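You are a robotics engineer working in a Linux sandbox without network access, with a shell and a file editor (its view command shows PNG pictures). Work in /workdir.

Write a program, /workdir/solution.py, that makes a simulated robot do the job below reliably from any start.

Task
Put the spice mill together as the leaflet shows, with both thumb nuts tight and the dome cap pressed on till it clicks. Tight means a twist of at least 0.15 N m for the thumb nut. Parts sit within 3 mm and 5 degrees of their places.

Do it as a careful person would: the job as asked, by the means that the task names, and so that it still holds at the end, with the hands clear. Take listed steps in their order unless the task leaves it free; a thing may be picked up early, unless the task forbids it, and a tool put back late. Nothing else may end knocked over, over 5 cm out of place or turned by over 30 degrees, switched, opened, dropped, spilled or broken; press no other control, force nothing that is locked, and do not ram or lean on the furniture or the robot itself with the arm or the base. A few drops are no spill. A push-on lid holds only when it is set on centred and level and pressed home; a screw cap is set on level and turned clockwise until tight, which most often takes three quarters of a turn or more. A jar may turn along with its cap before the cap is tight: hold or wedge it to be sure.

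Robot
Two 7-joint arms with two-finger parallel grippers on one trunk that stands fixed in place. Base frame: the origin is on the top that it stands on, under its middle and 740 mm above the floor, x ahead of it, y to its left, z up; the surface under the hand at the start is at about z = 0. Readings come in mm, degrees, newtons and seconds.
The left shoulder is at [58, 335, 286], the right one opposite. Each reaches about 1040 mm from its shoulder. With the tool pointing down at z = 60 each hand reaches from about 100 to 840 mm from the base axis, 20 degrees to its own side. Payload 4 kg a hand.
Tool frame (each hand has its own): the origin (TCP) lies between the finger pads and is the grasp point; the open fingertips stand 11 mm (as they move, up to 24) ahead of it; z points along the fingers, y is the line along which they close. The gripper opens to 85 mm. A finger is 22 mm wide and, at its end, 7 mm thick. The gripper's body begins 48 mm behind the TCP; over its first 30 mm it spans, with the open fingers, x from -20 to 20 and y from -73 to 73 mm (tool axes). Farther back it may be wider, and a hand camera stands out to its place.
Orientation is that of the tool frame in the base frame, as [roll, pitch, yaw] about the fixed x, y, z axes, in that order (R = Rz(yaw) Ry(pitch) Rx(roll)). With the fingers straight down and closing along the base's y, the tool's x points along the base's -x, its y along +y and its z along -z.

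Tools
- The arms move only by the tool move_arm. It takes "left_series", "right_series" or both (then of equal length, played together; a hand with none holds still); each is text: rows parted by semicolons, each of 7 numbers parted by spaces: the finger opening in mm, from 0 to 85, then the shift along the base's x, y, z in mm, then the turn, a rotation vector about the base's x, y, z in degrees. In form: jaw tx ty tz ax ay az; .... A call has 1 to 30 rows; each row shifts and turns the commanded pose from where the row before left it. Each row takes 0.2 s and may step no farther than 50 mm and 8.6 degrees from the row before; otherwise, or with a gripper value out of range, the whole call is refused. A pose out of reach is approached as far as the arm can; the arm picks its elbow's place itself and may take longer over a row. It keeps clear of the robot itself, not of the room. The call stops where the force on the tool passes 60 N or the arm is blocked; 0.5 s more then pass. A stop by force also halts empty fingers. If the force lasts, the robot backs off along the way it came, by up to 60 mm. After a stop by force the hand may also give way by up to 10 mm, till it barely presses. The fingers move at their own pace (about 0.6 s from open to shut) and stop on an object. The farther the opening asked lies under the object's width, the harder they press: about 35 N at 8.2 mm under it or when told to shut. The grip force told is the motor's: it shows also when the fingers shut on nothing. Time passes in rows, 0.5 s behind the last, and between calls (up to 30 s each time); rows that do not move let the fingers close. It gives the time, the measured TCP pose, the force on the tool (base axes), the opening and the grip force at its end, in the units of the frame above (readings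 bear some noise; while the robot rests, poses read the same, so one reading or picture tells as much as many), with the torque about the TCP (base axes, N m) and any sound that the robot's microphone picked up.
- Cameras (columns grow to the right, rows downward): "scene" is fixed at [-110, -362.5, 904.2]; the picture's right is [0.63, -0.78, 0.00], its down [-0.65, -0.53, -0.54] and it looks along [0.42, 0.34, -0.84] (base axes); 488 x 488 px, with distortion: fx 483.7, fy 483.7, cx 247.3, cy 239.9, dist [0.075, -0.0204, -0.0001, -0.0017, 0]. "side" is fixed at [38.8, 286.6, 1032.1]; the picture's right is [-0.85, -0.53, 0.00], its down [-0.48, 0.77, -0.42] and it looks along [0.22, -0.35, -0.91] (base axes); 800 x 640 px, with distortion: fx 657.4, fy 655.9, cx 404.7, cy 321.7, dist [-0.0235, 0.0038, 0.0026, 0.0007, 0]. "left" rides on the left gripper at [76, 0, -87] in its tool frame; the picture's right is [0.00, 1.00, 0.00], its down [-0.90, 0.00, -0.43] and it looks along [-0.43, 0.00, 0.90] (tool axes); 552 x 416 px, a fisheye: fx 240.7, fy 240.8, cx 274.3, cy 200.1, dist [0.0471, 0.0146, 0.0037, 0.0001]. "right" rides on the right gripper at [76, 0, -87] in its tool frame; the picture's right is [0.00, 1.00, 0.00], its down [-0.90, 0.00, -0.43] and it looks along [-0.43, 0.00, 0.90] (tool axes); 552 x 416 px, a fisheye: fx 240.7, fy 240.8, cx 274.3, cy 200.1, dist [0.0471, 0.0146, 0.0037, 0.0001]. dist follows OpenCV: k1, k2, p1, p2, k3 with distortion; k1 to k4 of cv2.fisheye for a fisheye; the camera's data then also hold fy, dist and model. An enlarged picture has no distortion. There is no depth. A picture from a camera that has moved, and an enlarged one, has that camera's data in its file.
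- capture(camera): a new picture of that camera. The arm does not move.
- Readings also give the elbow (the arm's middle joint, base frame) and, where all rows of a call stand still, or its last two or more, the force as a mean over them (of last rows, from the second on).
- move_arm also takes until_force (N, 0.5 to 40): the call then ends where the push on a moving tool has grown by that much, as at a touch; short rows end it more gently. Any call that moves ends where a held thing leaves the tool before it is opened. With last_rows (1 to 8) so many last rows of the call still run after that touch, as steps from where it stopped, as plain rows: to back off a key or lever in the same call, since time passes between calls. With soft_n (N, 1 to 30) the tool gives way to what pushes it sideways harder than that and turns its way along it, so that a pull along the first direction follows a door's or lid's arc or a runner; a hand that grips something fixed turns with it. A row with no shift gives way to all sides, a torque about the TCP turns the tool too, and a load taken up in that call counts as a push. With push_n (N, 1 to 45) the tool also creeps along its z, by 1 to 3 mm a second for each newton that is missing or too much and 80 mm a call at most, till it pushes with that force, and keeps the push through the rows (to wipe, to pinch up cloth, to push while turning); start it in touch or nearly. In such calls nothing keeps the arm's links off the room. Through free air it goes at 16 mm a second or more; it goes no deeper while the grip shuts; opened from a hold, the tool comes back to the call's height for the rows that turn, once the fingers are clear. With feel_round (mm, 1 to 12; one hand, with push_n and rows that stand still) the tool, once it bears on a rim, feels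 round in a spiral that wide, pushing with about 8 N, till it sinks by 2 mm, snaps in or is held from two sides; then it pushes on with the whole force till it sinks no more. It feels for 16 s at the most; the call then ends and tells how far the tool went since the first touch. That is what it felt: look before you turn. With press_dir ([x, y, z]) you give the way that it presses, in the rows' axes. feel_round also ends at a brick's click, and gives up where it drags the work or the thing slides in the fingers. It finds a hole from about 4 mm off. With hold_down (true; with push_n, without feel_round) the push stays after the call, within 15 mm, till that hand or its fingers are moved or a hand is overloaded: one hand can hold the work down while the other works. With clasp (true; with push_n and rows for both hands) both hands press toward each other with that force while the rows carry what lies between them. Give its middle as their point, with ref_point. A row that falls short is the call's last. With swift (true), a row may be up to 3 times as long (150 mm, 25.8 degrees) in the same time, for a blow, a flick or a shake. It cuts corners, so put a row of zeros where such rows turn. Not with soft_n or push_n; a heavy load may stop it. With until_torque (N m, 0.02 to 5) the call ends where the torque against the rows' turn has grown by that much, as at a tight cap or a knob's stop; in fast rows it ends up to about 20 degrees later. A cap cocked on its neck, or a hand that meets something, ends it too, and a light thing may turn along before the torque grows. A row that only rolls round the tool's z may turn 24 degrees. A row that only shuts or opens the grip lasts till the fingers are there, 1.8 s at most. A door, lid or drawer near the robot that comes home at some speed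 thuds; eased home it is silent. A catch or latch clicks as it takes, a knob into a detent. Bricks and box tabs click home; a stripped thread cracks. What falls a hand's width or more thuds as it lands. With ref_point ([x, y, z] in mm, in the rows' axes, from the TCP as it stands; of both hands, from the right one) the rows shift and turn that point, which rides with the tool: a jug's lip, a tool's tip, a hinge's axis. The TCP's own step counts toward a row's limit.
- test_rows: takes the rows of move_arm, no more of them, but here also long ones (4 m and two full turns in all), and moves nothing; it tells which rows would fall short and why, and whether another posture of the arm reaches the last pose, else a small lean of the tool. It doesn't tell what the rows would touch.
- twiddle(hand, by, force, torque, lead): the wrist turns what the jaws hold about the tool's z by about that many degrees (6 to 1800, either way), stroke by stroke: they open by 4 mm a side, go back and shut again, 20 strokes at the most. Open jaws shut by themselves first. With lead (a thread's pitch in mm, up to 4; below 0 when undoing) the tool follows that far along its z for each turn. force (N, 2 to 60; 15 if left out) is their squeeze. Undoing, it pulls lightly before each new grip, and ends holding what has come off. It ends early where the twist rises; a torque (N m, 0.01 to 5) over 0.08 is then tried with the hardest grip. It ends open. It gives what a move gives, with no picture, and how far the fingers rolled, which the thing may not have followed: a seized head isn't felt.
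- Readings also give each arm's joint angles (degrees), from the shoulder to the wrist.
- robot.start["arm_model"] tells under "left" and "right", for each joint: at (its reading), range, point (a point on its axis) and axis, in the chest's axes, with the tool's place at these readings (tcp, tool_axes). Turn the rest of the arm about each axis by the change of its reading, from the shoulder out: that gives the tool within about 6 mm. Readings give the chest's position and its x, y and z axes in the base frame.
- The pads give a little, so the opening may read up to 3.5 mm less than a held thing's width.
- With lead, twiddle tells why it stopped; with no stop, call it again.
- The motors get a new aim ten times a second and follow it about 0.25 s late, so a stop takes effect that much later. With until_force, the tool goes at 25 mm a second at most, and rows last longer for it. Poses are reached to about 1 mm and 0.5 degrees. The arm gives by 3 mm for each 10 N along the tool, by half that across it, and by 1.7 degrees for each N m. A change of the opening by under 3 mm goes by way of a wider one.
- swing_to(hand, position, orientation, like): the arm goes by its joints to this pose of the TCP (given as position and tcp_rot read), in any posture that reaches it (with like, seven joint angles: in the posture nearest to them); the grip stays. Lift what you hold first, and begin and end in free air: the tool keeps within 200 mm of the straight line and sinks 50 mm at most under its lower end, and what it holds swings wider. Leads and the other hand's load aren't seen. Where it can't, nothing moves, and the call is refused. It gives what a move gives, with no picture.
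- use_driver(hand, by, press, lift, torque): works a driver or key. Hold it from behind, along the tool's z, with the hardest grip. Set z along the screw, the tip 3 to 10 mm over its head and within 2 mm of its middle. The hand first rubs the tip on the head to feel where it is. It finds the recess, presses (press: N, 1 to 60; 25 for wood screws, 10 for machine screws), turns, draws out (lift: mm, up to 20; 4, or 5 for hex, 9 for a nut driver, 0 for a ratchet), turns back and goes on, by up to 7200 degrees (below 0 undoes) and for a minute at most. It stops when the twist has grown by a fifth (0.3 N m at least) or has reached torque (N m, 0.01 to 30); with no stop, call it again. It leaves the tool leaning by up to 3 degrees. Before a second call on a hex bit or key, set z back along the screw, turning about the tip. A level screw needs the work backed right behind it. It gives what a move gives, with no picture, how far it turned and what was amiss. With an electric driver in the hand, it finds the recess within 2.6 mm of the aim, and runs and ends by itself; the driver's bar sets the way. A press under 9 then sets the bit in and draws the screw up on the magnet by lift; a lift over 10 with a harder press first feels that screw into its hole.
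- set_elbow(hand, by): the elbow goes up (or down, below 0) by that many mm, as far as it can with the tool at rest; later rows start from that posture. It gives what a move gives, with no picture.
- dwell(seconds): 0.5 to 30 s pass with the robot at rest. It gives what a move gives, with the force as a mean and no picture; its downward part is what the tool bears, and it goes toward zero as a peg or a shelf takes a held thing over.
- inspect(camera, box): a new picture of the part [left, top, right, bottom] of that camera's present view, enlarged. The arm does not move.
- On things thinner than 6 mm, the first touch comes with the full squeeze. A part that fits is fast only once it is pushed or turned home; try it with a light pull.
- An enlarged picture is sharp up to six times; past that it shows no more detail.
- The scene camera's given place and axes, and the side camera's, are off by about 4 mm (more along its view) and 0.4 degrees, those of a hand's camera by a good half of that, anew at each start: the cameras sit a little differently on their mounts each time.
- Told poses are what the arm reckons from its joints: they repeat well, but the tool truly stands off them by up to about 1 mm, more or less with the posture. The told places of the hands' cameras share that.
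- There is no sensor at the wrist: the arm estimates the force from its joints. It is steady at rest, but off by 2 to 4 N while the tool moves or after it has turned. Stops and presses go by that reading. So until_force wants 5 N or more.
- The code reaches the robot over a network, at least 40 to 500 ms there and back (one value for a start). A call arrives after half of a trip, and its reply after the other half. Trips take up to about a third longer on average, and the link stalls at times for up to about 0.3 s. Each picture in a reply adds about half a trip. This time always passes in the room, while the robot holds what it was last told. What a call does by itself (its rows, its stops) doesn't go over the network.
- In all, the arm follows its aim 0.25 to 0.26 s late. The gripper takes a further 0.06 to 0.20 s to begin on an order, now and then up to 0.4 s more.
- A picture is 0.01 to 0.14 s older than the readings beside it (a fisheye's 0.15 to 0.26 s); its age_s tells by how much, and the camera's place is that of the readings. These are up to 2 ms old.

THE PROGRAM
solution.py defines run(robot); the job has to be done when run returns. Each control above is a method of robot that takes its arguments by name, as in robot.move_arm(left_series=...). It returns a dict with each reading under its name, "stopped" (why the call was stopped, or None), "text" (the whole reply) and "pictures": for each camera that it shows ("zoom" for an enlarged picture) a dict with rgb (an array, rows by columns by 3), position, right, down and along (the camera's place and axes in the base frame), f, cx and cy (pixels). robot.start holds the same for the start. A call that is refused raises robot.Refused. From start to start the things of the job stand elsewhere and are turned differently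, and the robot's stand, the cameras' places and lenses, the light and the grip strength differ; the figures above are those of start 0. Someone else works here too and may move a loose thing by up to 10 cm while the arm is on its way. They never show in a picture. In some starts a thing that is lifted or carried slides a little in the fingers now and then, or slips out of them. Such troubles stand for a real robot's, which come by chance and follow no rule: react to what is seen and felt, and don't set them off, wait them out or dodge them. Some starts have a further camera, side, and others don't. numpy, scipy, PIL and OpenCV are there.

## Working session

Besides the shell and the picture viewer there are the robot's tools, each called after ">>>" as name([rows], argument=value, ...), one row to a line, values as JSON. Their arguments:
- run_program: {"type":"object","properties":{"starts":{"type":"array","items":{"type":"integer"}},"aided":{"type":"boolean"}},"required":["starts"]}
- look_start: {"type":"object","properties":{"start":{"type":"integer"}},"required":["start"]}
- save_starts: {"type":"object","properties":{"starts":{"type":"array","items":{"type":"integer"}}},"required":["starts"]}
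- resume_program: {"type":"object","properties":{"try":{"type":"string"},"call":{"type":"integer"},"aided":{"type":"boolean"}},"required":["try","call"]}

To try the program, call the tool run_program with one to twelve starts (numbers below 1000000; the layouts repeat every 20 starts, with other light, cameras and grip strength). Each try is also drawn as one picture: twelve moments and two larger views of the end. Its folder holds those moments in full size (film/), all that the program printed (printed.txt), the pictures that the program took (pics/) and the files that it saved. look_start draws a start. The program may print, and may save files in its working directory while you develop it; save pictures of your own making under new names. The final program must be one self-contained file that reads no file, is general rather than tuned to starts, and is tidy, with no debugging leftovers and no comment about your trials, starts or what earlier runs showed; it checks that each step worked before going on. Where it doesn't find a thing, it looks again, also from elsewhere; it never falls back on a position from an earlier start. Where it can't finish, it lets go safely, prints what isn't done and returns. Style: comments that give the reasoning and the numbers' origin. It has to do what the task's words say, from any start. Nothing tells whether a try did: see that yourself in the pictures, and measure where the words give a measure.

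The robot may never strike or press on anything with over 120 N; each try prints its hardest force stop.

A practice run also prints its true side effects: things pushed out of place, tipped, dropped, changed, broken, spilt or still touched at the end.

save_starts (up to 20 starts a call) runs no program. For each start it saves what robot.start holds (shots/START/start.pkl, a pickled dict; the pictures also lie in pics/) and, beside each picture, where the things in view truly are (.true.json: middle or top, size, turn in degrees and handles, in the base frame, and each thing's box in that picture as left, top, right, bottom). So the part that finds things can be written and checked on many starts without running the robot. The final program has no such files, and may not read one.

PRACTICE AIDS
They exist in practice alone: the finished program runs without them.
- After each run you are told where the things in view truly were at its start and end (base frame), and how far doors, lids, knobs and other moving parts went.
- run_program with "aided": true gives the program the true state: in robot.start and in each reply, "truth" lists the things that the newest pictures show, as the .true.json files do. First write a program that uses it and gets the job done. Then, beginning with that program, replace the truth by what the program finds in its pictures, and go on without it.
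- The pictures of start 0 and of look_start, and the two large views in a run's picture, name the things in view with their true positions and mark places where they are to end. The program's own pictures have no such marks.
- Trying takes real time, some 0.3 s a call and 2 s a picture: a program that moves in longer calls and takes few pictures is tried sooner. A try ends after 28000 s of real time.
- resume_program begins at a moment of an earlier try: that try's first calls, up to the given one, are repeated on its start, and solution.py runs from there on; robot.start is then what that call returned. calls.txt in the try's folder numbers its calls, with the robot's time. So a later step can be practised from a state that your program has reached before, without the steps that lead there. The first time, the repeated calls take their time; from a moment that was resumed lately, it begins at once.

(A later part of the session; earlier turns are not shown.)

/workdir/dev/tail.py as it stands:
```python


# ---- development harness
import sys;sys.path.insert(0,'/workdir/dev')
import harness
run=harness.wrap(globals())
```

```bash
cd /workdir && ls && ls runs | tail -30 && wc -l src/*.py && cat mk.sh && free -g && nproc
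```

```text
dev
lg.sh
lv.sh
lx.sh
mk.sh
mont.py
pics
runs
shots
solution.py
src
start0
021_start0
021_start7
022_start0
022_start7
023_start0
023_start7
024_start7
025_start7
026_start7
027_start7
028_start7
029_start7
030_start7
031_start7
032_start1
032_start14
032_start18
032_start4
033_start0
033_start10
033_start16
033_start18
033_start19
033_start2
033_start3
033_start4
033_start5
033_start6
033_start8
033_start9
   96 src/10_geom.py
  164 src/20_shapes.py
  127 src/30_parts.py
  244 src/40_view.py
  169 src/50_arm.py
  212 src/60_room.py
  187 src/70_survey.py
  140 src/80_plan.py
  177 src/85_hands.py
  324 src/90_job.py
 1840 total
#!/bin/sh
cd /workdir; if [ "$1" = final ]; then cat src/*.py > solution.py; else cat src/*.py dev/tail.py > solution.py; fi; python -c "import solution"
               total        used        free      shared  buff/cache   available
Mem:               3           0           3           0           0           3
Swap:              0           0           0
2
```

```bash
cd /workdir && cat src/10_geom.py src/20_shapes.py src/30_parts.py
```

```text
import collections
import functools
import itertools
import math
import operator

import cv2
import numpy as np
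from scipy import ndimage
from scipy.spatial import ConvexHull
from scipy.spatial.distance import cdist
from scipy.spatial.transform import Rotation

# ----------------------------------------------------------------------------
# Poses. Lengths are in mm and angles in degrees; a pose is a 4 x 4 matrix.
# ----------------------------------------------------------------------------

X, Y, Z = np.eye(3)
norm = np.linalg.norm
first, second = operator.itemgetter(0), operator.itemgetter(1)


def unit(v):
    return v / (norm(v, axis=-1, keepdims=True) + 1e-12)


def wrap(angle, period=360.0):
    return (angle + period / 2) % period - period / 2


def heading(v):
    return math.degrees(math.atan2(v[1], v[0]))


def angle_between(a, b):
    return math.degrees(math.acos(np.clip(unit(a) @ unit(b), -1, 1)))


def rotation(vector):
    return cv2.Rodrigues(np.radians(np.asarray(vector, float)))[0]


def rotation_vector(matrix):
    return Rotation.from_matrix(matrix[:3, :3]).as_rotvec(degrees=True)


def pose(position=(0, 0, 0), axes=np.eye(3)):
    T = np.eye(4)
    T[:3, :3], T[:3, 3] = axes[:3, :3], position
    return T


def shift(x=0.0, y=0.0, z=0.0):
    return pose((x, y, z))


def turn(x=0.0, y=0.0, z=0.0):
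    return pose(axes=rotation((x, y, z)))


def turn_about(point, vector):
    return pose(point) @ turn(*vector) @ pose(-np.asarray(point, float))


def inverse(T):
    return pose(-T[:3, :3].T @ T[:3, 3], T[:3, :3].T)


def apply(T, points):
    return np.asarray(points) @ T[:3, :3].T + T[:3, 3]


def tilt_of(T):
    return angle_between(T[:3, 2], Z)


def is_upright(T):
    return tilt_of(T) < 1


def around(point, radius):
    return np.asarray(point) + radius * np.vstack([np.eye(3), -np.eye(3)])


def step_between(A, B):
    """Shift and turn, in base axes, that lead from pose A to pose B."""
    return B[:3, 3] - A[:3, 3], rotation_vector(B[:3, :3] @ A[:3, :3].T)


def poses_between(A, B, mm, degrees):
    """Poses along the straight way from A (left out) to B, in steps of at most that size."""
    move, spin = step_between(A, B)
    n = max(1, math.ceil(norm(move) / mm), math.ceil(norm(spin) / degrees))
    return [pose(A[:3, 3] + move * k / n, rotation(spin * k / n) @ A[:3, :3]) for k in range(1, n + 1)]


# ----------------------------------------------------------------------------
# Shapes. One model of a thing serves for finding it and for keeping clear of it.
# ----------------------------------------------------------------------------

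def line(a, b, spacing):
    """Rows of (point, tangent) along a straight edge."""
    a, b = np.asarray(a, float), np.asarray(b, float)
    n = max(1, round(norm(b - a) / spacing))
    along = (np.arange(n)[:, None] + 0.5) / n
    return np.hstack([a + along * (b - a), np.tile(unit(b - a), (n, 1))])


def arc(centre, radius, spacing, start=0.0, span=360.0):
    """Rows of (point, tangent) along a level arc."""
    n = max(1, round(span / 30), round(math.radians(span) * radius / spacing))
    a = np.radians(start + span * (np.arange(n) + 0.5) / n)
    c, s, zero = np.cos(a), np.sin(a), np.zeros(n)
    return np.hstack([centre + radius * np.c_[c, s, zero], np.c_[-s, c, zero]])


def thinned(rows, most):
    return rows[np.linspace(0, len(rows) - 1, min(most, len(rows))).astype(int)]


def moved_edges(T, edges):
    return np.hstack([apply(T, edges[:, :3]), edges[:, 3:] @ T[:3, :3].T])


def lowest(shape, poses):
    """The height of a shape's lowest point, at one pose or at each of an array."""
    return (poses[..., 2, :3] @ shape.hull.T).min(-1) + poses[..., 2, 3]


class Lathe:
    """A body of revolution: (radius, height) pairs from the bottom up, about the z of `frame`."""

    def __init__(self, profile, stuff=None, frame=np.eye(4), smooth=()):
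        self.r, self.z = np.array(profile, float).T
        self.stuff, self.frame, self.back, self.smooth = stuff, frame, inverse(frame), smooth

    def distance(self, points):
        p = apply(self.back, points)
        z = p[..., 2]
        side = np.hypot(p[..., 0], p[..., 1]) - np.interp(z, self.z, self.r)
        return np.maximum(side, np.maximum(self.z[0] - z, z - self.z[-1]))

    def edges(self, spacing):
        rims = [arc(z * Z, r, spacing) for k, (r, z) in enumerate(zip(self.r, self.z)) if k not in self.smooth]
        return moved_edges(self.frame, np.vstack(rims + [np.zeros((0, 6))]))

    def limbs(self, eye, spacing):
        """The lines along which sight rays from `eye` graze the body."""
        e = apply(self.back, eye)
        lines = [np.zeros((0, 6))]
        for r0, z0, r1, z1 in zip(self.r, self.z, self.r[1:], self.z[1:]):
            if z1 - z0 < 1.2:
                continue
            cosine = (r0 + (r1 - r0) * (e[2] - z0) / (z1 - z0)) / (math.hypot(e[0], e[1]) + 1e-9)
            if abs(cosine) < 1:
                for sign in (-1, 1):
                    a = math.atan2(e[1], e[0]) + sign * math.acos(cosine)
                    out = np.array([math.cos(a), math.sin(a), 0])
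                    lines.append(line(r0 * out + z0 * Z, r1 * out + z1 * Z, spacing))
        return moved_edges(self.frame, np.vstack(lines))

    def skin(self, spacing):
        section = np.c_[np.r_[0, self.r, 0], np.zeros(len(self.r) + 2), np.r_[self.z[0], self.z, self.z[-1]]]
        rings = np.vstack([line(a, b, spacing) for a, b in zip(section, section[1:])])
        return apply(self.frame, np.vstack([arc(z * Z, r, spacing)[:, :3] for r, z in rings[:, [0, 2]]]))


class Block:
    """A block given by its x, y and z ranges; its upright edges may be rounded."""

    def __init__(self, x, y, z, stuff=None, corner=0.0):
        ranges = np.array([(-v, v) if np.isscalar(v) else sorted(v) for v in (x, y, z)], float)
        self.mid, self.half = ranges.mean(1), np.ptp(ranges, axis=1) / 2
        self.stuff, self.corner = stuff, corner
        self.signs = np.array([(1, 1, 0), (-1, 1, 0), (-1, -1, 0), (1, -1, 0)])
        self.hubs = self.mid + self.signs * (self.half - corner)

    def distance(self, points):
        d = np.abs(points - self.mid) - self.half
        dx, dy = d[..., 0] + self.corner, d[..., 1] + self.corner
        side = np.hypot(np.maximum(dx, 0), np.maximum(dy, 0)) + np.minimum(np.maximum(dx, dy), 0)
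        return np.maximum(side - self.corner, d[..., 2])

    def girdle(self, height, spacing):
        pieces = []
        for k, out in enumerate((Y, -X, -Y, X)):
            offset = self.corner * out + height * Z
            pieces.append(line(self.hubs[k] + offset, self.hubs[(k + 1) % 4] + offset, spacing))
            if self.corner:
                pieces.append(arc(self.hubs[k] + height * Z, self.corner, spacing, 90 * k, 90))
        return np.vstack(pieces)

    def edges(self, spacing):
        return np.vstack([self.girdle(sign * self.half[2], spacing) for sign in (-1, 1)])

    def limbs(self, eye, spacing):
        lines = [np.zeros((0, 6))]
        for hub, sign in zip(self.hubs, self.signs):
            across = unit(np.array([hub[1] - eye[1], eye[0] - hub[0], 0]))
            grazed = [out for out in (across, -across) if (out * sign >= 0).all()] if self.corner else [across]
            for out in grazed:
                foot = hub + self.corner * out
                lines.append(line(foot - self.half[2] * Z, foot + self.half[2] * Z, spacing))
        return np.vstack(lines)

    def skin(self, spacing):
        xs, ys, zs = (line(-h * X, h * X, spacing)[:, 0] for h in self.half)
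        faces = self.mid + np.array(list(itertools.product(xs, ys, (-self.half[2], self.half[2]))))
        return np.vstack([faces] + [self.girdle(z, spacing)[:, :3] for z in zs])


class Shape:
    """Solids less cuts, with points sampled on its edges and on its skin."""

    def __init__(self, solids, cuts=(), spacing=1.0):
        self.solids, self.cuts, self.spacing = list(solids), list(cuts), spacing
        edges = np.vstack([body.edges(spacing) for body in self.solids + self.cuts])
        self.edges = edges[np.abs(self.distance(edges[:, :3])) < 0.2]
        skins = [(body.skin(2 * spacing), body.stuff) for body in self.solids + self.cuts]
        skin = np.vstack([points for points, _ in skins])
        stuff = np.concatenate([[name or ""] * len(points) for points, name in skins])
        on_surface = np.abs(self.distance(skin)) < 0.05
        self.skin, self.stuff = skin[on_surface], stuff[on_surface]
        self.lumps = [points for points, _ in skins[:len(self.solids)]]
        points = np.vstack([self.edges[:, :3], self.skin])
        self.cloud = points[np.unique(points // 4, axis=0, return_index=True)[1]]
        self.hull = points[ConvexHull(points).vertices]
        self.low, self.high = points.min(0), points.max(0)
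        self.centre = (self.low + self.high) / 2
        self.radius = norm(points - self.centre, axis=1).max()

    def distance(self, points):
        d = np.min([body.distance(points) for body in self.solids], axis=0)
        for cut in self.cuts:
            d = np.maximum(d, -cut.distance(points))
        return d

    def hides(self, points, eye, margin=-0.1):
        """Which points this shape hides from the eye (all in its own frame): walk along each sight ray."""
        ray = unit(eye - points)
        nearest = ((self.centre - points) * ray).sum(1)
        miss = norm(points + nearest[:, None] * ray - self.centre, axis=1)
        half = np.sqrt(np.maximum((self.radius + 2) ** 2 - miss ** 2, 0))
        enter = np.maximum(nearest - half, 0.4)
        leave = np.minimum(nearest + half, norm(eye - points, axis=1) - 25)  # short of the camera's own housing
        hidden = leave > enter
        if hidden.any():
            walk = enter[hidden, None] + (leave - enter)[hidden, None] * np.linspace(0, 1, 36) ** 1.5
            probes = points[hidden, None] + walk[..., None] * ray[hidden, None]
            hidden[hidden] = self.distance(probes).min(1) < margin
        return hidden

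    def outline(self, eye, most=900):
        """Rows of (point, tangent) of the edges that show from `eye`."""
        limbs = np.vstack([body.limbs(eye, self.spacing) for body in self.solids + self.cuts
                           if body in self.solids or isinstance(body, Block)])
        edges = thinned(np.vstack([self.edges, limbs[np.abs(self.distance(limbs[:, :3])) < 0.2]]), most)
        return edges[~self.hides(edges[:, :3], eye)]


# ----------------------------------------------------------------------------
# The mill's parts and the gripper. All sizes are measured on enlarged pictures.
# Each part's origin is in its underside, on the axis by which it is fitted.
# ----------------------------------------------------------------------------

POST_X = 42.0


def bore(radius, bottom, top, x=0.0, y=0.0, stuff=None):
    return Lathe([(radius, bottom - 0.1), (radius, top + 0.1)], stuff, shift(x, y))


def tube(outer, inner, height, spacing):
    """A steel tube with 0.6 mm chamfers."""
    return Shape([Lathe([(outer - 0.6, 0), (outer, 0.6), (outer, height - 0.6), (outer - 0.6, height)], "steel")],
                 [Lathe([(inner + 0.6, -0.1), (inner, 0.6), (inner, height - 0.6), (inner + 0.6, height + 0.1)])],
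                 spacing)


SHAPES = {
    "box": Shape(
        [Block(65, 56, (0, 8.5), "walnut", 2), Block(55, 46, (12, 52), "walnut"), Block(57, 48, (52, 59), "walnut", 5)]
        + [Lathe([(6, 59), (6, 104.7), (2.4, 104.7), (2.4, 123), (1.7, 124)], None, shift(x), smooth=[3])
           for x in (-POST_X, POST_X)],
        [Block(30, (-46.1, 34), (11, 46.3)), bore(22.6, 52.1, 59, stuff="walnut"), bore(3.5, 46, 52),
         bore(4, 46, 52, y=11.5), bore(4, 46, 52, y=-11.5)], 2.0),
    "drawer": Shape(  # its walls are 32 mm high but rounded, so their outline shows lower
        [Block(27, (-25.5, 52.5), (0, 30.6), "beech", 1), Block(29, (-33.5, -25.5), (0, 35.4), "beech", 1),
         Lathe([(5, 0), (3.8, 7.5), (8, 11), (8, 17), (6, 19)], "brass", shift(0, -33.5, 18) @ turn(x=90), [4])],
        [Block(23, (-21.5, 48.5), (4, 30.7), "beech")], 2.0),
    "ring": tube(22, 14.5, 20, 1.2),
    "spindle": Shape(
        [Lathe([(2, 0), (3, 1), (3, 5), (13.5, 5), (13.5, 9), (7, 24)], "steel", smooth=[4]),
         Lathe([(4, 24), (4, 90), (3.7, 99), (2.2, 99), (2.2, 107), (1.3, 108)], smooth=[2, 4])],
        spacing=0.8),
    "hopper": Shape(
        [Lathe([(27, 0), (27, 13), (29, 22), (29, 45)], "brass", smooth=[1, 2])],
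        [Lathe([(22.5, -0.1), (22.5, 44), (23.6, 45.1)], "brass")], 1.5),
    "bridge": Shape(
        [Block(52, 9, (0, 9), "black", 5)], [bore(4.4, 0, 9), bore(3, 0, 9, POST_X), bore(3, 0, 9, -POST_X)], 1.2),
    "nut": Shape(
        [Lathe([(7, 0), (7, 4), (11.8, 4), (11.8, 13.4), (11.2, 14)], "brass")],
        [Lathe([(2.4, -0.1), (2.4, 13.3), (3.2, 14.1)])], 0.7),
    "collar": tube(9, 4.4, 22, 0.6),
    "crank": Shape(
        [Block((-9, 71), 8, (0, 9), "black", 4),
         Lathe([(6, 9), (11, 23.5), (11.3, 32), (10, 35.8), (6.5, 38)], "walnut", shift(63.5), smooth=[1, 2, 3, 4])],
        [Block(3.35, 3.35, (-0.1, 9.1))], 1.0),
    "cap": Shape([Lathe([(9, 0), (9, 8.3), (9, 11.6), (4.5, 17)], "brass")], [bore(2.4, 0, 8)], 0.6),
    "holder": Shape([Block(30, 30, (0, 16), "beech", 6)], [bore(3.4, 8, 16)], 1.5),
}

# The spindle counts as round until the crank has to go on its square.
SQUARE = Shape([Lathe([(4, 89), (4, 90)], smooth=[0]), Block(2.85, 2.85, (90, 99)),
                Lathe([(2.2, 99), (2.2, 107), (1.3, 108)], smooth=[1])], spacing=0.4)

# The ways in which a part can lie on the table, as turns from upright, nearest to upright first.
RESTS = {
    "box": [],
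    "holder": [],
    "drawer": [(-90, 0, 0), (0, 90, 0), (0, -90, 0), (183, 0, 0)],
    "ring": [(90, 0, 0)],
    "spindle": [(96.5, 0, 0), (88, 0, 0)],  # with its tip on the table, or on a ledge
    "hopper": [(90, 0, 0), (180, 0, 0)],
    "bridge": [(90, 0, 0)],
    "nut": [(90, 0, 0), (180, 0, 0)],
    "collar": [(90, 0, 0)],
    "crank": [(82, 0, 0), (-82, 0, 0)],
    "cap": [(90, 0, 0), (125, 0, 0), (180, 0, 0)],
}
# The least turn about its own z after which a part looks the same; 0 for round ones.
PERIOD = {"box": 360, "drawer": 360, "crank": 360, "bridge": 180, "holder": 90}
ALIKE_UPSIDE_DOWN = ("ring", "bridge", "collar")

# The trunk with its leaning mast and the arms' columns; the leaflet, an A3 board leaning back over its foot.
TRUNK = Shape([Lathe([(47, 0), (47, 50), (36, 50), (36, 90)]), Block((-112, 72), 30, (90, 112)),
               Lathe([(19, 0), (19, 350)], None, shift(z=112) @ turn(y=-14))], spacing=5)
COLUMN = Shape([Lathe([(48, 0), (48, 330)])], spacing=7)
LEAFLET = [(Shape([Block((0, 193), 210, (0, 3))], spacing=8), np.eye(4)),
           (Shape([Block((0, 297), 210, (-3, 0))], spacing=6), shift(z=3) @ turn(y=-62))]


def resting(name, lean=(0, 0, 0)):
    """The pose of a part that lies on the table, turned by `lean`, with its middle over the origin."""
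    points = apply(turn(*lean), SHAPES[name].hull)
    middle = apply(turn(*lean), SHAPES[name].centre)
    return shift(-middle[0], -middle[1], -points[:, 2].min()) @ turn(*lean)


def ways_to_lie(name, lean, spot, step=10):
    """The poses of a part that lies at a spot, turned every way that makes a difference."""
    period = PERIOD.get(name, step) if lean[0] % 180 == lean[1] == 0 else 360
    return [pose(spot) @ turn(z=yaw) @ resting(name, lean) for yaw in range(0, period, step)]


def play(name, T):
    """How far a lying part's pose may be off in each of its six freedoms; a fallen one may lean on something."""
    return [9, 9, 0, 0, 0, 9 * (name in PERIOD)] if is_upright(T) else [9, 9, 1.5, 4, 4, 9]


def fingertip(opening):
    """How far the fingertips stand ahead of the TCP: they swing on 57 mm links, from 11 (open) to 24 (shut)."""
    return 24.3 - 57 * (1 - math.sqrt(1 - ((opening / 2 - 5.7) / 57) ** 2))


@functools.cache
def hand_shape(opening):
    """The gripper, its camera and the arm's last link, in the tool frame."""
    tip, half = fingertip(opening), opening / 2
    solids = [Block(25, 42, (-105, -48)), Block((-52, -25), 17, (-118, -80)), Block((35, 100), 14, (-143, -80)),
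              Block((35, 80), 46, (-170, -143)), Lathe([(50, -350), (46, -143), (38, -143), (38, -100)])]
    for side in (1, -1):
        solids += [Block(x, (side * half, side * y), z) for x, y, z in (
            (11, half + 7.5, (tip - 37.5, tip)), (8, half + 13.5, (tip - 45, tip - 6.5)),
            (20, half + 33, (tip - 60, tip - 37.5)), (20, max(half + 33, 64), (-100, tip - 56)))]
    return Shape(solids, spacing=5)


def pad_strips(y, z):
    """The light strips that the finger pads show to the hand's camera."""
    return Shape([Block((10.99, 11), side * np.array(y), z) for side in (1, -1)], spacing=0.7)


OPEN = 85
PAD_STRIPS = {0: pad_strips((0.92, 5.65), (-13.0, 20.75)), OPEN: pad_strips((44.24, 49.37), (-26.0, 7.85))}
```

```bash
cd /workdir && cat src/40_view.py src/50_arm.py
```

```text
# ----------------------------------------------------------------------------
# Pictures, and fitting shapes to them.
# ----------------------------------------------------------------------------

# Mean and spread of each material's tone (see View) less the table's, over parts in many pictures.
TONES = {
    "table": ((-0.1, 0, 0), (0.3, 0.035, 0.04)),
    "beech": ((-0.4, 0.14, -0.08), (0.4, 0.05, 0.06)),
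    "black": ((-0.85, -0.14, 0.21), (0.35, 0.07, 0.08)),
    "brass": ((-0.4, 0.15, -0.38), (0.5, 0.09, 0.13)),
    "steel": ((-0.4, -0.06, 0.12), (0.5, 0.08, 0.11)),
    "walnut": ((-0.65, 0.31, 0.04), (0.4, 0.1, 0.06)),
}


def camera_pose(picture):
    axes = np.array([picture["right"], picture["down"], picture["along"]], float).T
    return pose(picture["position"], Rotation.from_matrix(axes).as_matrix())


def project(lens, camera, points):
    """Pixels of points, for the pinhole, radial and fisheye lens models."""
    x, y, z = np.moveaxis(apply(inverse(camera), points), -1, 0)
    if lens.get("model") == "fisheye":
        r = np.hypot(x, y) + 1e-9
        t = np.arctan2(r, z)
        gain = t * np.polyval([*lens["dist"][::-1], 1], t * t) / r
        u, v = x * gain, y * gain
    else:
        u, v = x / np.maximum(z, 1), y / np.maximum(z, 1)
        if lens.get("model") == "radial":
            k1, k2, p1, p2, k3 = lens["dist"]
            r2 = np.minimum(u * u + v * v, 2)
            gain = np.polyval([k3, k2, k1, 1], r2)
            u, v = (u * gain + 2 * p1 * u * v + p2 * (r2 + 2 * u * u),
                    v * gain + 2 * p2 * u * v + p1 * (r2 + 2 * v * v))
    return np.stack([lens["f"] * u + lens["cx"], lens.get("fy", lens["f"]) * v + lens["cy"]], -1)


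def sample(image, pixels):
    """Values of an image at an array of rows by columns of pixels."""
    pixels = np.clip(pixels, -1e4, 1e4).astype(np.float32)
    return cv2.remap(image, pixels[..., 0], pixels[..., 1], cv2.INTER_LINEAR, borderMode=cv2.BORDER_REPLICATE)


def doubled(normals):
    """Directions with their angles doubled, so that opposite ones agree."""
    nx, ny = normals.T
    return np.c_[nx * nx - ny * ny, 2 * nx * ny]


class View:
    """A picture with its camera, and the known bodies (shape, pose) that stand in its way."""

    def __init__(self, picture, camera=None, screens=(), table_tone=None):
        self.lens, self.rgb, self.screens = picture, np.asarray(picture["rgb"]), list(screens)
        self.table_tone = table_tone
        self.camera = camera_pose(picture) if camera is None else camera
        self.size = np.array(self.rgb.shape[1::-1])
        # Logarithms make contrasts independent of the light; the offset keeps the grain of black parts down.
        r, g, b = np.moveaxis(np.log(self.rgb.astype(np.float32) + 12), -1, 0)
        self.tone = np.dstack([(r + g + b) / 3, 1.5 * (r - g), b - g])
        self.blurred, self.likeness, self.grain = map(functools.cache, (self.blurred, self.likeness, self.grain))

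    @property
    def eye(self):
        return self.camera[:3, 3]

    def project(self, points):
        return project(self.lens, self.camera, points)

    def shows(self, pixels, border=3):
        return ((pixels >= border) & (pixels < self.size - border)).all(-1)

    def slope(self, point, directions):
        """Pixels per mm as the point moves along each of the directions (one column each)."""
        return (self.project(point + np.asarray(directions)) - self.project(point)).T

    def scale(self, point):
        """Pixels per mm across the line of sight."""
        return np.linalg.svd(self.slope(point, np.eye(3)), compute_uv=False)[1]

    def blurred(self, sigma):
        return cv2.GaussianBlur(self.tone, (0, 0), sigma)

    def likeness(self, stuff):
        """For each pixel, the chance that it shows this material and not the table or anything else."""
        def density(name):
            mean, spread = np.float32(TONES[name])
            return np.exp(-0.5 * (((self.blurred(1.2) - self.table_tone - mean) / spread) ** 2).sum(-1))
        own = density(stuff)
        return own / (own + 0.02 + (0 if stuff == "table" else 3 * density("table")))

    def grain(self, sigma):
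        """Cosine and sine of twice the direction across the edge at each pixel; near zero where there is none."""
        dx, dy = (cv2.Sobel(self.blurred(sigma), -1, *order, scale=2.5 * sigma / 8) for order in ((1, 0), (0, 1)))
        field = np.dstack([(dx * dx - dy * dy).sum(-1), (2 * dx * dy).sum(-1)])
        return field / (norm(field, axis=-1, keepdims=True) + 0.15 ** 2)

    def covered(self):
        """The pixels that the known bodies cover, with a fringe for their shadows."""
        mask = np.zeros(self.rgb.shape[:2], np.uint8)
        for shape, T in self.screens:
            for lump in shape.lumps:
                points = apply(T, lump)
                ahead = points[apply(inverse(self.camera), points)[:, 2] > 20]
                if len(ahead):
                    cv2.fillConvexPoly(mask, cv2.convexHull(self.project(ahead).round().astype(np.int32)), 1)
        return cv2.dilate(mask, np.ones((7, 7))) > 0

    def screened(self, points):
        hidden = np.zeros(len(points), bool)
        for shape, T in self.screens:
            back = inverse(T)
            hidden |= shape.hides(apply(back, points), apply(back, self.eye), margin=0.2)
        return hidden

    def outline(self, shape, T, most=900):
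        """The shape's edges that this picture shows, in the shape's own frame."""
        edges = shape.outline(apply(inverse(T), self.eye), most)
        points = apply(T, edges[:, :3])
        return edges[self.shows(self.project(points)) & ~self.screened(points)]

    def faces(self, shape, T, most):
        """Points of the shape's skin that face this camera, in the base frame, and their materials."""
        some = thinned(np.flatnonzero(shape.stuff != ""), most)
        some = some[~shape.hides(shape.skin[some], apply(inverse(T), self.eye))]
        return apply(T, shape.skin[some]), shape.stuff[some]

    def colour_match(self, pixels, stuffs):
        """For each row of pixels, how well they show the materials that they should."""
        return sum(sample(self.likeness(stuff), pixels[:, stuffs == stuff]).sum(1)
                   for stuff in set(stuffs)) / max(len(stuffs), 1) + np.zeros(len(pixels))

    def trace(self, edges):
        """Pixels and unit normals of edges given in the base frame."""
        pixels = self.project(edges[:, :3])
        along = unit(self.project(edges[:, :3] + 0.05 * edges[:, 3:]) - pixels)
        return pixels, np.c_[-along[:, 1], along[:, 0]]

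    def nearest_edges(self, pixels, normals, reach):
        """Offset along each normal to the likeliest edge within `reach` pixels, and its sureness (0 to 1)."""
        sigma = min(3, max(1, round(reach / 5)))
        offsets = np.arange(-math.ceil(2 * reach) - 3, math.ceil(2 * reach) + 4) / 2
        profile = sample(self.blurred(sigma), pixels[:, None] + offsets[:, None] * normals[:, None])
        # Times 2.5 sigma, the gradient's peak is the height of the step that made it.
        step = norm(profile[:, 4:] - profile[:, :-4], axis=2) / 2 * 2.5 * math.hypot(sigma, 1)
        before, here, after, offsets = step[:, :-2], step[:, 1:-1], step[:, 2:], offsets[3:-3]
        sure = np.clip((here - 0.05) / 0.12, 0, 1) * ((here >= before) & (here > after))
        best = np.arange(len(pixels)), np.argmax(sure * here ** 0.25 * np.exp(-(offsets / reach) ** 2), axis=1)
        bend = np.minimum(before[best] - 2 * here[best] + after[best], -1e-6)
        return offsets[best[1]] + np.clip(0.25 * (before[best] - after[best]) / bend, -0.25, 0.25), sure[best]


def fit(sights, T, frame, spread, reach):
    """Refine a pose by laying shapes' outlines on the edges in pictures; `sights` holds (view, shape) pairs.

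    The pose may shift along and turn about the axes of `frame` by about `spread` (three mm, three degrees).
    Edges are sought `reach` mm away at first, then ever nearer. Also gives the share of the outline that was found.
    """
    def moved(x):
        return frame @ shift(*x[:3]) @ turn(*x[3:]) @ inverse(frame) @ T

    x, stiffness = np.zeros(6), np.diag(1 / np.maximum(spread, 1e-3) ** 2)
    scales = [view.scale(apply(T, shape.centre)) for view, shape in sights]
    for stage, share in enumerate((1, 0.7, 0.5, 0.3, 0.15, 0, 0)):
        if stage % 3 == 0:
            outlines = [view.outline(shape, moved(x)) for view, shape in sights]
        rows = []
        for (view, _), edges, scale in zip(sights, outlines, scales):
            if len(edges) < 12:
                return T, 0.0
            near = max(reach * share, 0.6, 3 / scale)
            pixels, normals = view.trace(moved_edges(moved(x), edges))
            offsets, sure = view.nearest_edges(pixels, normals, near * scale)
            slopes = [((view.project(apply(moved(x + dx), edges[:, :3])) - pixels) * normals).sum(1) / scale / 0.01
                      for dx in 0.01 * np.eye(6)]
            rows.append(np.c_[offsets / scale, sure, np.full(len(sure), near), np.transpose(slopes)])
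        rows = np.vstack(rows)
        (offsets, sure, near), slopes, step = rows[:, :3].T, rows[:, 3:], np.zeros(6)
        for _ in range(5):
            agree = sure / (1 + ((offsets - slopes @ step) / (0.6 * near)) ** 2) ** 2
            # Errors along an outline hang together, so all of it counts as 20 independent points.
            weighted = slopes.T * agree * 20 / len(rows) / (0.3 * near) ** 2
            step = np.linalg.solve(weighted @ slopes + stiffness, weighted @ offsets - stiffness @ x)
        x = x + step
    return moved(x), float(np.mean(sure * (np.abs(offsets) < 0.7 * near)))


def search(view, shape, poses, reach):
    """Slide each pose over the level by up to `reach` mm; the best matches of edges and colour, best first."""
    breadth = norm((apply(poses[0], shape.hull) - apply(poses[0], shape.centre))[:, :2], axis=1).max()
    blur = max(0.7, breadth / 20, reach / 100)
    steps = np.arange(-reach, reach + 1, 1.4 * blur)
    grid = np.float32(list(itertools.product(steps, steps)))
    grain = view.grain(round(max(1.0, blur * view.scale(apply(poses[0], shape.centre))), 1))

    def slid(points, slides):
        pixels = view.project(points)
        slopes = np.float32([view.project(points + axis) - pixels for axis in (X, Y)])
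        return np.float32(pixels) + np.tensordot(slides, slopes, 1)

    def scores(edges, points, stuffs, slides):
        field = sample(grain, slid(edges[:, :3], slides)).reshape(len(slides), -1)
        return (field @ np.float32(doubled(view.trace(edges)[1])).ravel() / len(edges)
                + 0.4 * view.colour_match(slid(points, slides), stuffs))

    matches = []
    for T in poses:
        points, stuffs = view.faces(shape, T, 80)
        edges = moved_edges(T, shape.outline(apply(inverse(T), view.eye), 160))
        slides = grid[np.argsort(-scores(thinned(edges, 24), thinned(points, 10), thinned(stuffs, 10), grid))[:400]]
        score = scores(edges, points, stuffs, slides)
        for _ in range(3):
            best = slides[score.argmax()]
            matches.append((score.max(), shift(*best) @ T))
            score[norm(slides - best, axis=1) < 5 * blur] = -np.inf
    return sorted((match for match in matches if match[0] > -np.inf), key=first, reverse=True)


def likelihood(view, shape, T):
    """How surely the picture shows the shape at that pose: fine edges in place, and the right colours."""
    edges = moved_edges(T, view.outline(shape, T, 400))
    points, stuffs = view.faces(shape, T, 200)
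    seen = view.shows(view.project(points)) & ~view.screened(points)
    if len(edges) < 30 or seen.mean() < (0.15 if shape is SHAPES["box"] else 0.4):
        return 0.0
    pixels, normals = view.trace(edges)
    blur = view.scale(apply(T, shape.centre)) * (0.3 + shape.radius / 150)
    edge_match = (sample(view.grain(round(max(1.2, blur), 1)), pixels[None])[0] * doubled(normals)).sum(1).mean()
    colour_match = view.colour_match(view.project(points[seen])[None], stuffs[seen])[0]
    # Small shapes match by chance more easily than large ones.
    return edge_match * math.sqrt(colour_match) + 0.1 * math.log(shape.radius / 15)


def recognise(view, name, poses, reach):
    """The likelihood and the pose of a part that lies within `reach` mm of one of the poses."""
    shape, found = SHAPES[name], []
    for _, T in search(view, shape, poses, reach)[:3]:
        T, _ = fit([(view, shape)], T, pose(apply(T, shape.centre)), play(name, T), 1 + shape.radius / 12)
        found.append((likelihood(view, shape, T) + 0.1 * is_upright(T), T))
    return max(found, key=first)


# ----------------------------------------------------------------------------
# One arm: its kinematics, its moves and its camera.
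# ----------------------------------------------------------------------------

WRIST_TO_TCP = 309.5
SPANS = (262, 718)  # the elbow's range puts the wrist 245 to 735 mm from the shoulder
TALLEST = 175.0  # mm; no loose thing stands higher than the finished mill
CRUISE = TALLEST + 35  # the TCP's height for an empty hand on its way
TOUCH = 6.0  # N; the force estimate is off by up to 4 N while the arm moves


class Setback(Exception):
    """Something didn't go as planned; the step is begun again from what can be seen."""


def downward(x, y, z, yaw=0.0):
    """The tool pointing straight down, its camera side toward `yaw`."""
    return shift(x, y, z) @ turn(z=yaw) @ turn(x=180)


def yaw_of(tools):
    """The `yaw` of tool poses, once they are leant back to point straight down."""
    return np.degrees(np.arctan2(tools[..., 1, 0] + tools[..., 0, 1], tools[..., 0, 0] - tools[..., 1, 1]))


class Arm:
    def __init__(self, robot, side, last_seen):
        self.robot, self.side, self.last_seen = robot, side, last_seen
        model = robot.start["arm_model"][side]
        chest = pose(robot.start["chest position"], np.array(robot.start["chest axes"]).T)
        self.joint_points = apply(chest, model["point"])
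        self.joint_axes = unit(np.array(model["axis"]) @ chest[:3, :3].T)
        self.joint_zero, self.limits = np.array(model["at"]), np.array(model["range"])
        self.tool_zero = chest @ pose(model["tcp"], Rotation.from_matrix(np.array(model["tool_axes"]).T).as_matrix())
        self.heard_click = False
        self.read(robot.start)
        self.aim, self.jaw = self.tool.copy(), self.opening
        self.lens = robot.start["pictures"][side]
        self.mount = inverse(self.tool) @ camera_pose(self.lens)
        self.table_tone = None
        self.load = None
        self.shoulder = np.r_[self.joint_points[0, :2], chest[2, 3]]
        self.sense = np.sign(self.joint_axes[0, 2])  # the two arms' roll joints count opposite ways
        self.set_home(370, 0, 330)

    def set_home(self, ahead, aside, height):
        """Home is where the arm waits: ahead of the shoulder, with the elbow up and every roll joint in mid range."""
        azimuth = heading((ahead, aside))
        self.home = downward(self.shoulder[0] + ahead, self.shoulder[1] + aside, height, azimuth)
        self.home_joints = self.follow(np.array([self.sense * azimuth, 10, 0, 90, 0, 80, 0]), self.home)

    def read(self, reply):
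        self.tool = pose(reply[self.side + "_position"],
                         Rotation.from_euler("xyz", reply[self.side + "_tcp_rot"], degrees=True).as_matrix())
        self.joints = np.array(reply[self.side + "_joint angles"])
        self.width = reply[self.side + "_grip_width"]
        self.opening = int(np.clip(round(self.width), 0, OPEN))

    def call(self, control, **arguments):
        try:
            reply = getattr(self.robot, control)(**arguments)
        except self.robot.Refused as refusal:
            raise Setback(f"{control} was refused: {refusal}") from refusal
        self.read(reply)
        self.heard_click |= "snap" in reply["text"]
        return reply

    def forward(self, joints):
        """The tool's pose, and a point and an axis for each joint."""
        R, t, points, axes = np.eye(3), np.zeros(3), np.empty((7, 3)), np.empty((7, 3))
        for k, angle in enumerate(joints - self.joint_zero):
            points[k], axes[k] = R @ self.joint_points[k] + t, R @ self.joint_axes[k]
            Q = rotation(axes[k] * angle)
            R, t = Q @ R, Q @ (t - points[k]) + points[k]
        return pose(t, R) @ self.tool_zero, points, axes

    def follow(self, joints, target):
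        """The joints at a nearby pose. Like the robot's own controller, this takes the least joint motion."""
        for _ in range(8):
            tool, points, axes = self.forward(joints)
            move, spin = step_between(tool, target)
            if norm(move) < 1 and norm(spin) < 0.3:
                return joints
            jacobian = np.vstack([np.cross(axes, tool[:3, 3] - points).T / 1000, axes.T])
            error = np.r_[move / 1000, np.radians(spin)]
            joints = joints + np.degrees(jacobian.T @ np.linalg.solve(jacobian @ jacobian.T + 1e-6 * np.eye(6), error))
        return None

    def links(self, joints):
        """Points along the upper arm, the forearm and the hand."""
        tool, points, _ = self.forward(joints)
        knots = [self.shoulder, points[3], apply(tool, -WRIST_TO_TCP * Z), apply(tool, -120 * Z)]
        return np.vstack([np.linspace(a, b, 8) for a, b in zip(knots, knots[1:])])

    def span(self, tools):
        """From the shoulder to the wrist, for an array of tool poses."""
        return tools[..., :3, 3] - WRIST_TO_TCP * tools[..., :3, 2] - self.shoulder

    def strain(self, tools):
        """A cost for an array of tool poses: small for an easy posture, infinite for one out of reach."""
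        span = self.span(tools)
        length = norm(span, axis=-1)
        tilt = np.degrees(np.arccos(np.clip(-tools[..., 2, 2], -1, 1)))
        roll = np.abs(wrap(yaw_of(tools) - np.degrees(np.arctan2(span[..., 1], span[..., 0]))))
        cost = (tilt / 12) ** 2 + (roll / 80) ** 2 + ((length - 480) / 190) ** 4
        return np.where((length > SPANS[0]) & (length < SPANS[1] - 15) & (tilt < 58) & (roll < 150), cost, np.inf)

    def move(self, *targets, jaw=None, speed=160, rest=0, **options):
        """Go straight from target to target at `speed` mm a second. True if a stop that was asked for ended it."""
        self.jaw = self.jaw if jaw is None else jaw
        poses = [self.aim]
        for target in targets or [self.aim]:
            poses += poses_between(poses[-1], target, speed * 0.2, 8.4)
        poses += poses[-1:] * rest
        for k in range(0, len(poses) - 1, 30):
            some = poses[k:k + 31]
            rows = [np.r_[self.jaw, np.concatenate(step_between(a, b))] for a, b in zip(some, some[1:])]
            series = "; ".join(" ".join(f"{value:.3f}" for value in row) for row in rows)
            reply = self.call("move_arm", **{self.side + "_series": series}, **options)
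            stopped, short = reply["stopped"], "out of reach" in reply["text"]
            self.aim = self.tool.copy() if stopped or short else some[-1]
            if self.load and self.width < max(1.5, self.load.width - 7):
                name, self.load = self.load.name, None
                self.last_seen[name] = self.tool[:3, 3] * (1, 1, 0)
                raise Setback(f"the {name} slipped out of the fingers")
            if stopped and "as was asked" in stopped:
                return True
            if stopped or short:
                raise Setback(f"the {self.side} arm didn't get there: {stopped or 'out of reach'}")
        return False

    def creep(self, target, jaw=None):
        """Go to a pose in free air, feeling the way in case something has been put there."""
        if self.move(target, jaw=jaw, speed=40, rest=1, until_force=2 * TOUCH):
            raise Setback(f"the {self.side} hand met something on its way")

    def swing_home(self):
        """Go home by the joints, which also undoes the twist that the elbow gathers over many moves."""
        self.call("swing_to", hand=self.side, position=self.home[:3, 3].tolist(),
                  orientation=[180, 0, float(yaw_of(self.home))], like=self.home_joints.tolist())
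        self.aim = self.home.copy()

    def twiddle(self, degrees, **options):
        """Turn what is between the fingers clockwise. Gives how far they went till the torque came, if it did."""
        reply = self.call("twiddle", hand=self.side, by=degrees, **options)
        self.aim, self.jaw = self.tool.copy(), self.opening
        return reply["fingers rolled"] if "rose to the torque" in reply["text"] else np.inf

    def zoom(self, points):
        """An enlarged picture that holds the points. Under 92 pixels a box shows no more detail."""
        pixels = project(self.lens, self.tool @ self.mount, points)
        size = np.array(np.shape(self.lens["rgb"])[1::-1])
        half = min(max(np.ptp(pixels, axis=0).max() / 2, 46), size.min() / 2)
        middle = np.clip((pixels.min(0) + pixels.max(0)) / 2, half, size - half)
        box = [int(round(v)) for v in (*(middle - half), *(middle + half))]
        return self.robot.inspect(camera=self.side, box=box)["pictures"]["zoom"]

    def calibrate(self):
        """The camera sits some millimetres off its told place; the finger pads in its view tell by how much."""
        sights = []
        for opening, strips in PAD_STRIPS.items():
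            self.move(jaw=opening, rest=3)
            sights.append((View(self.zoom(apply(self.tool, 1.3 * strips.hull)), self.mount), strips))
        T, found = np.eye(4), 0.0
        for start in (shift(x, y) for x in (0, -3, 3) for y in (0, -2.5, 2.5)):
            T, found = max((T, found), fit(sights, start, self.mount, [3, 3, 4, 0.3, 0.3, 0.3], 3), key=second)
        self.mount = inverse(fit(sights, T, self.mount, [9, 9, 9, 0.6, 0.6, 0.6], 1)[0]) @ self.mount
```

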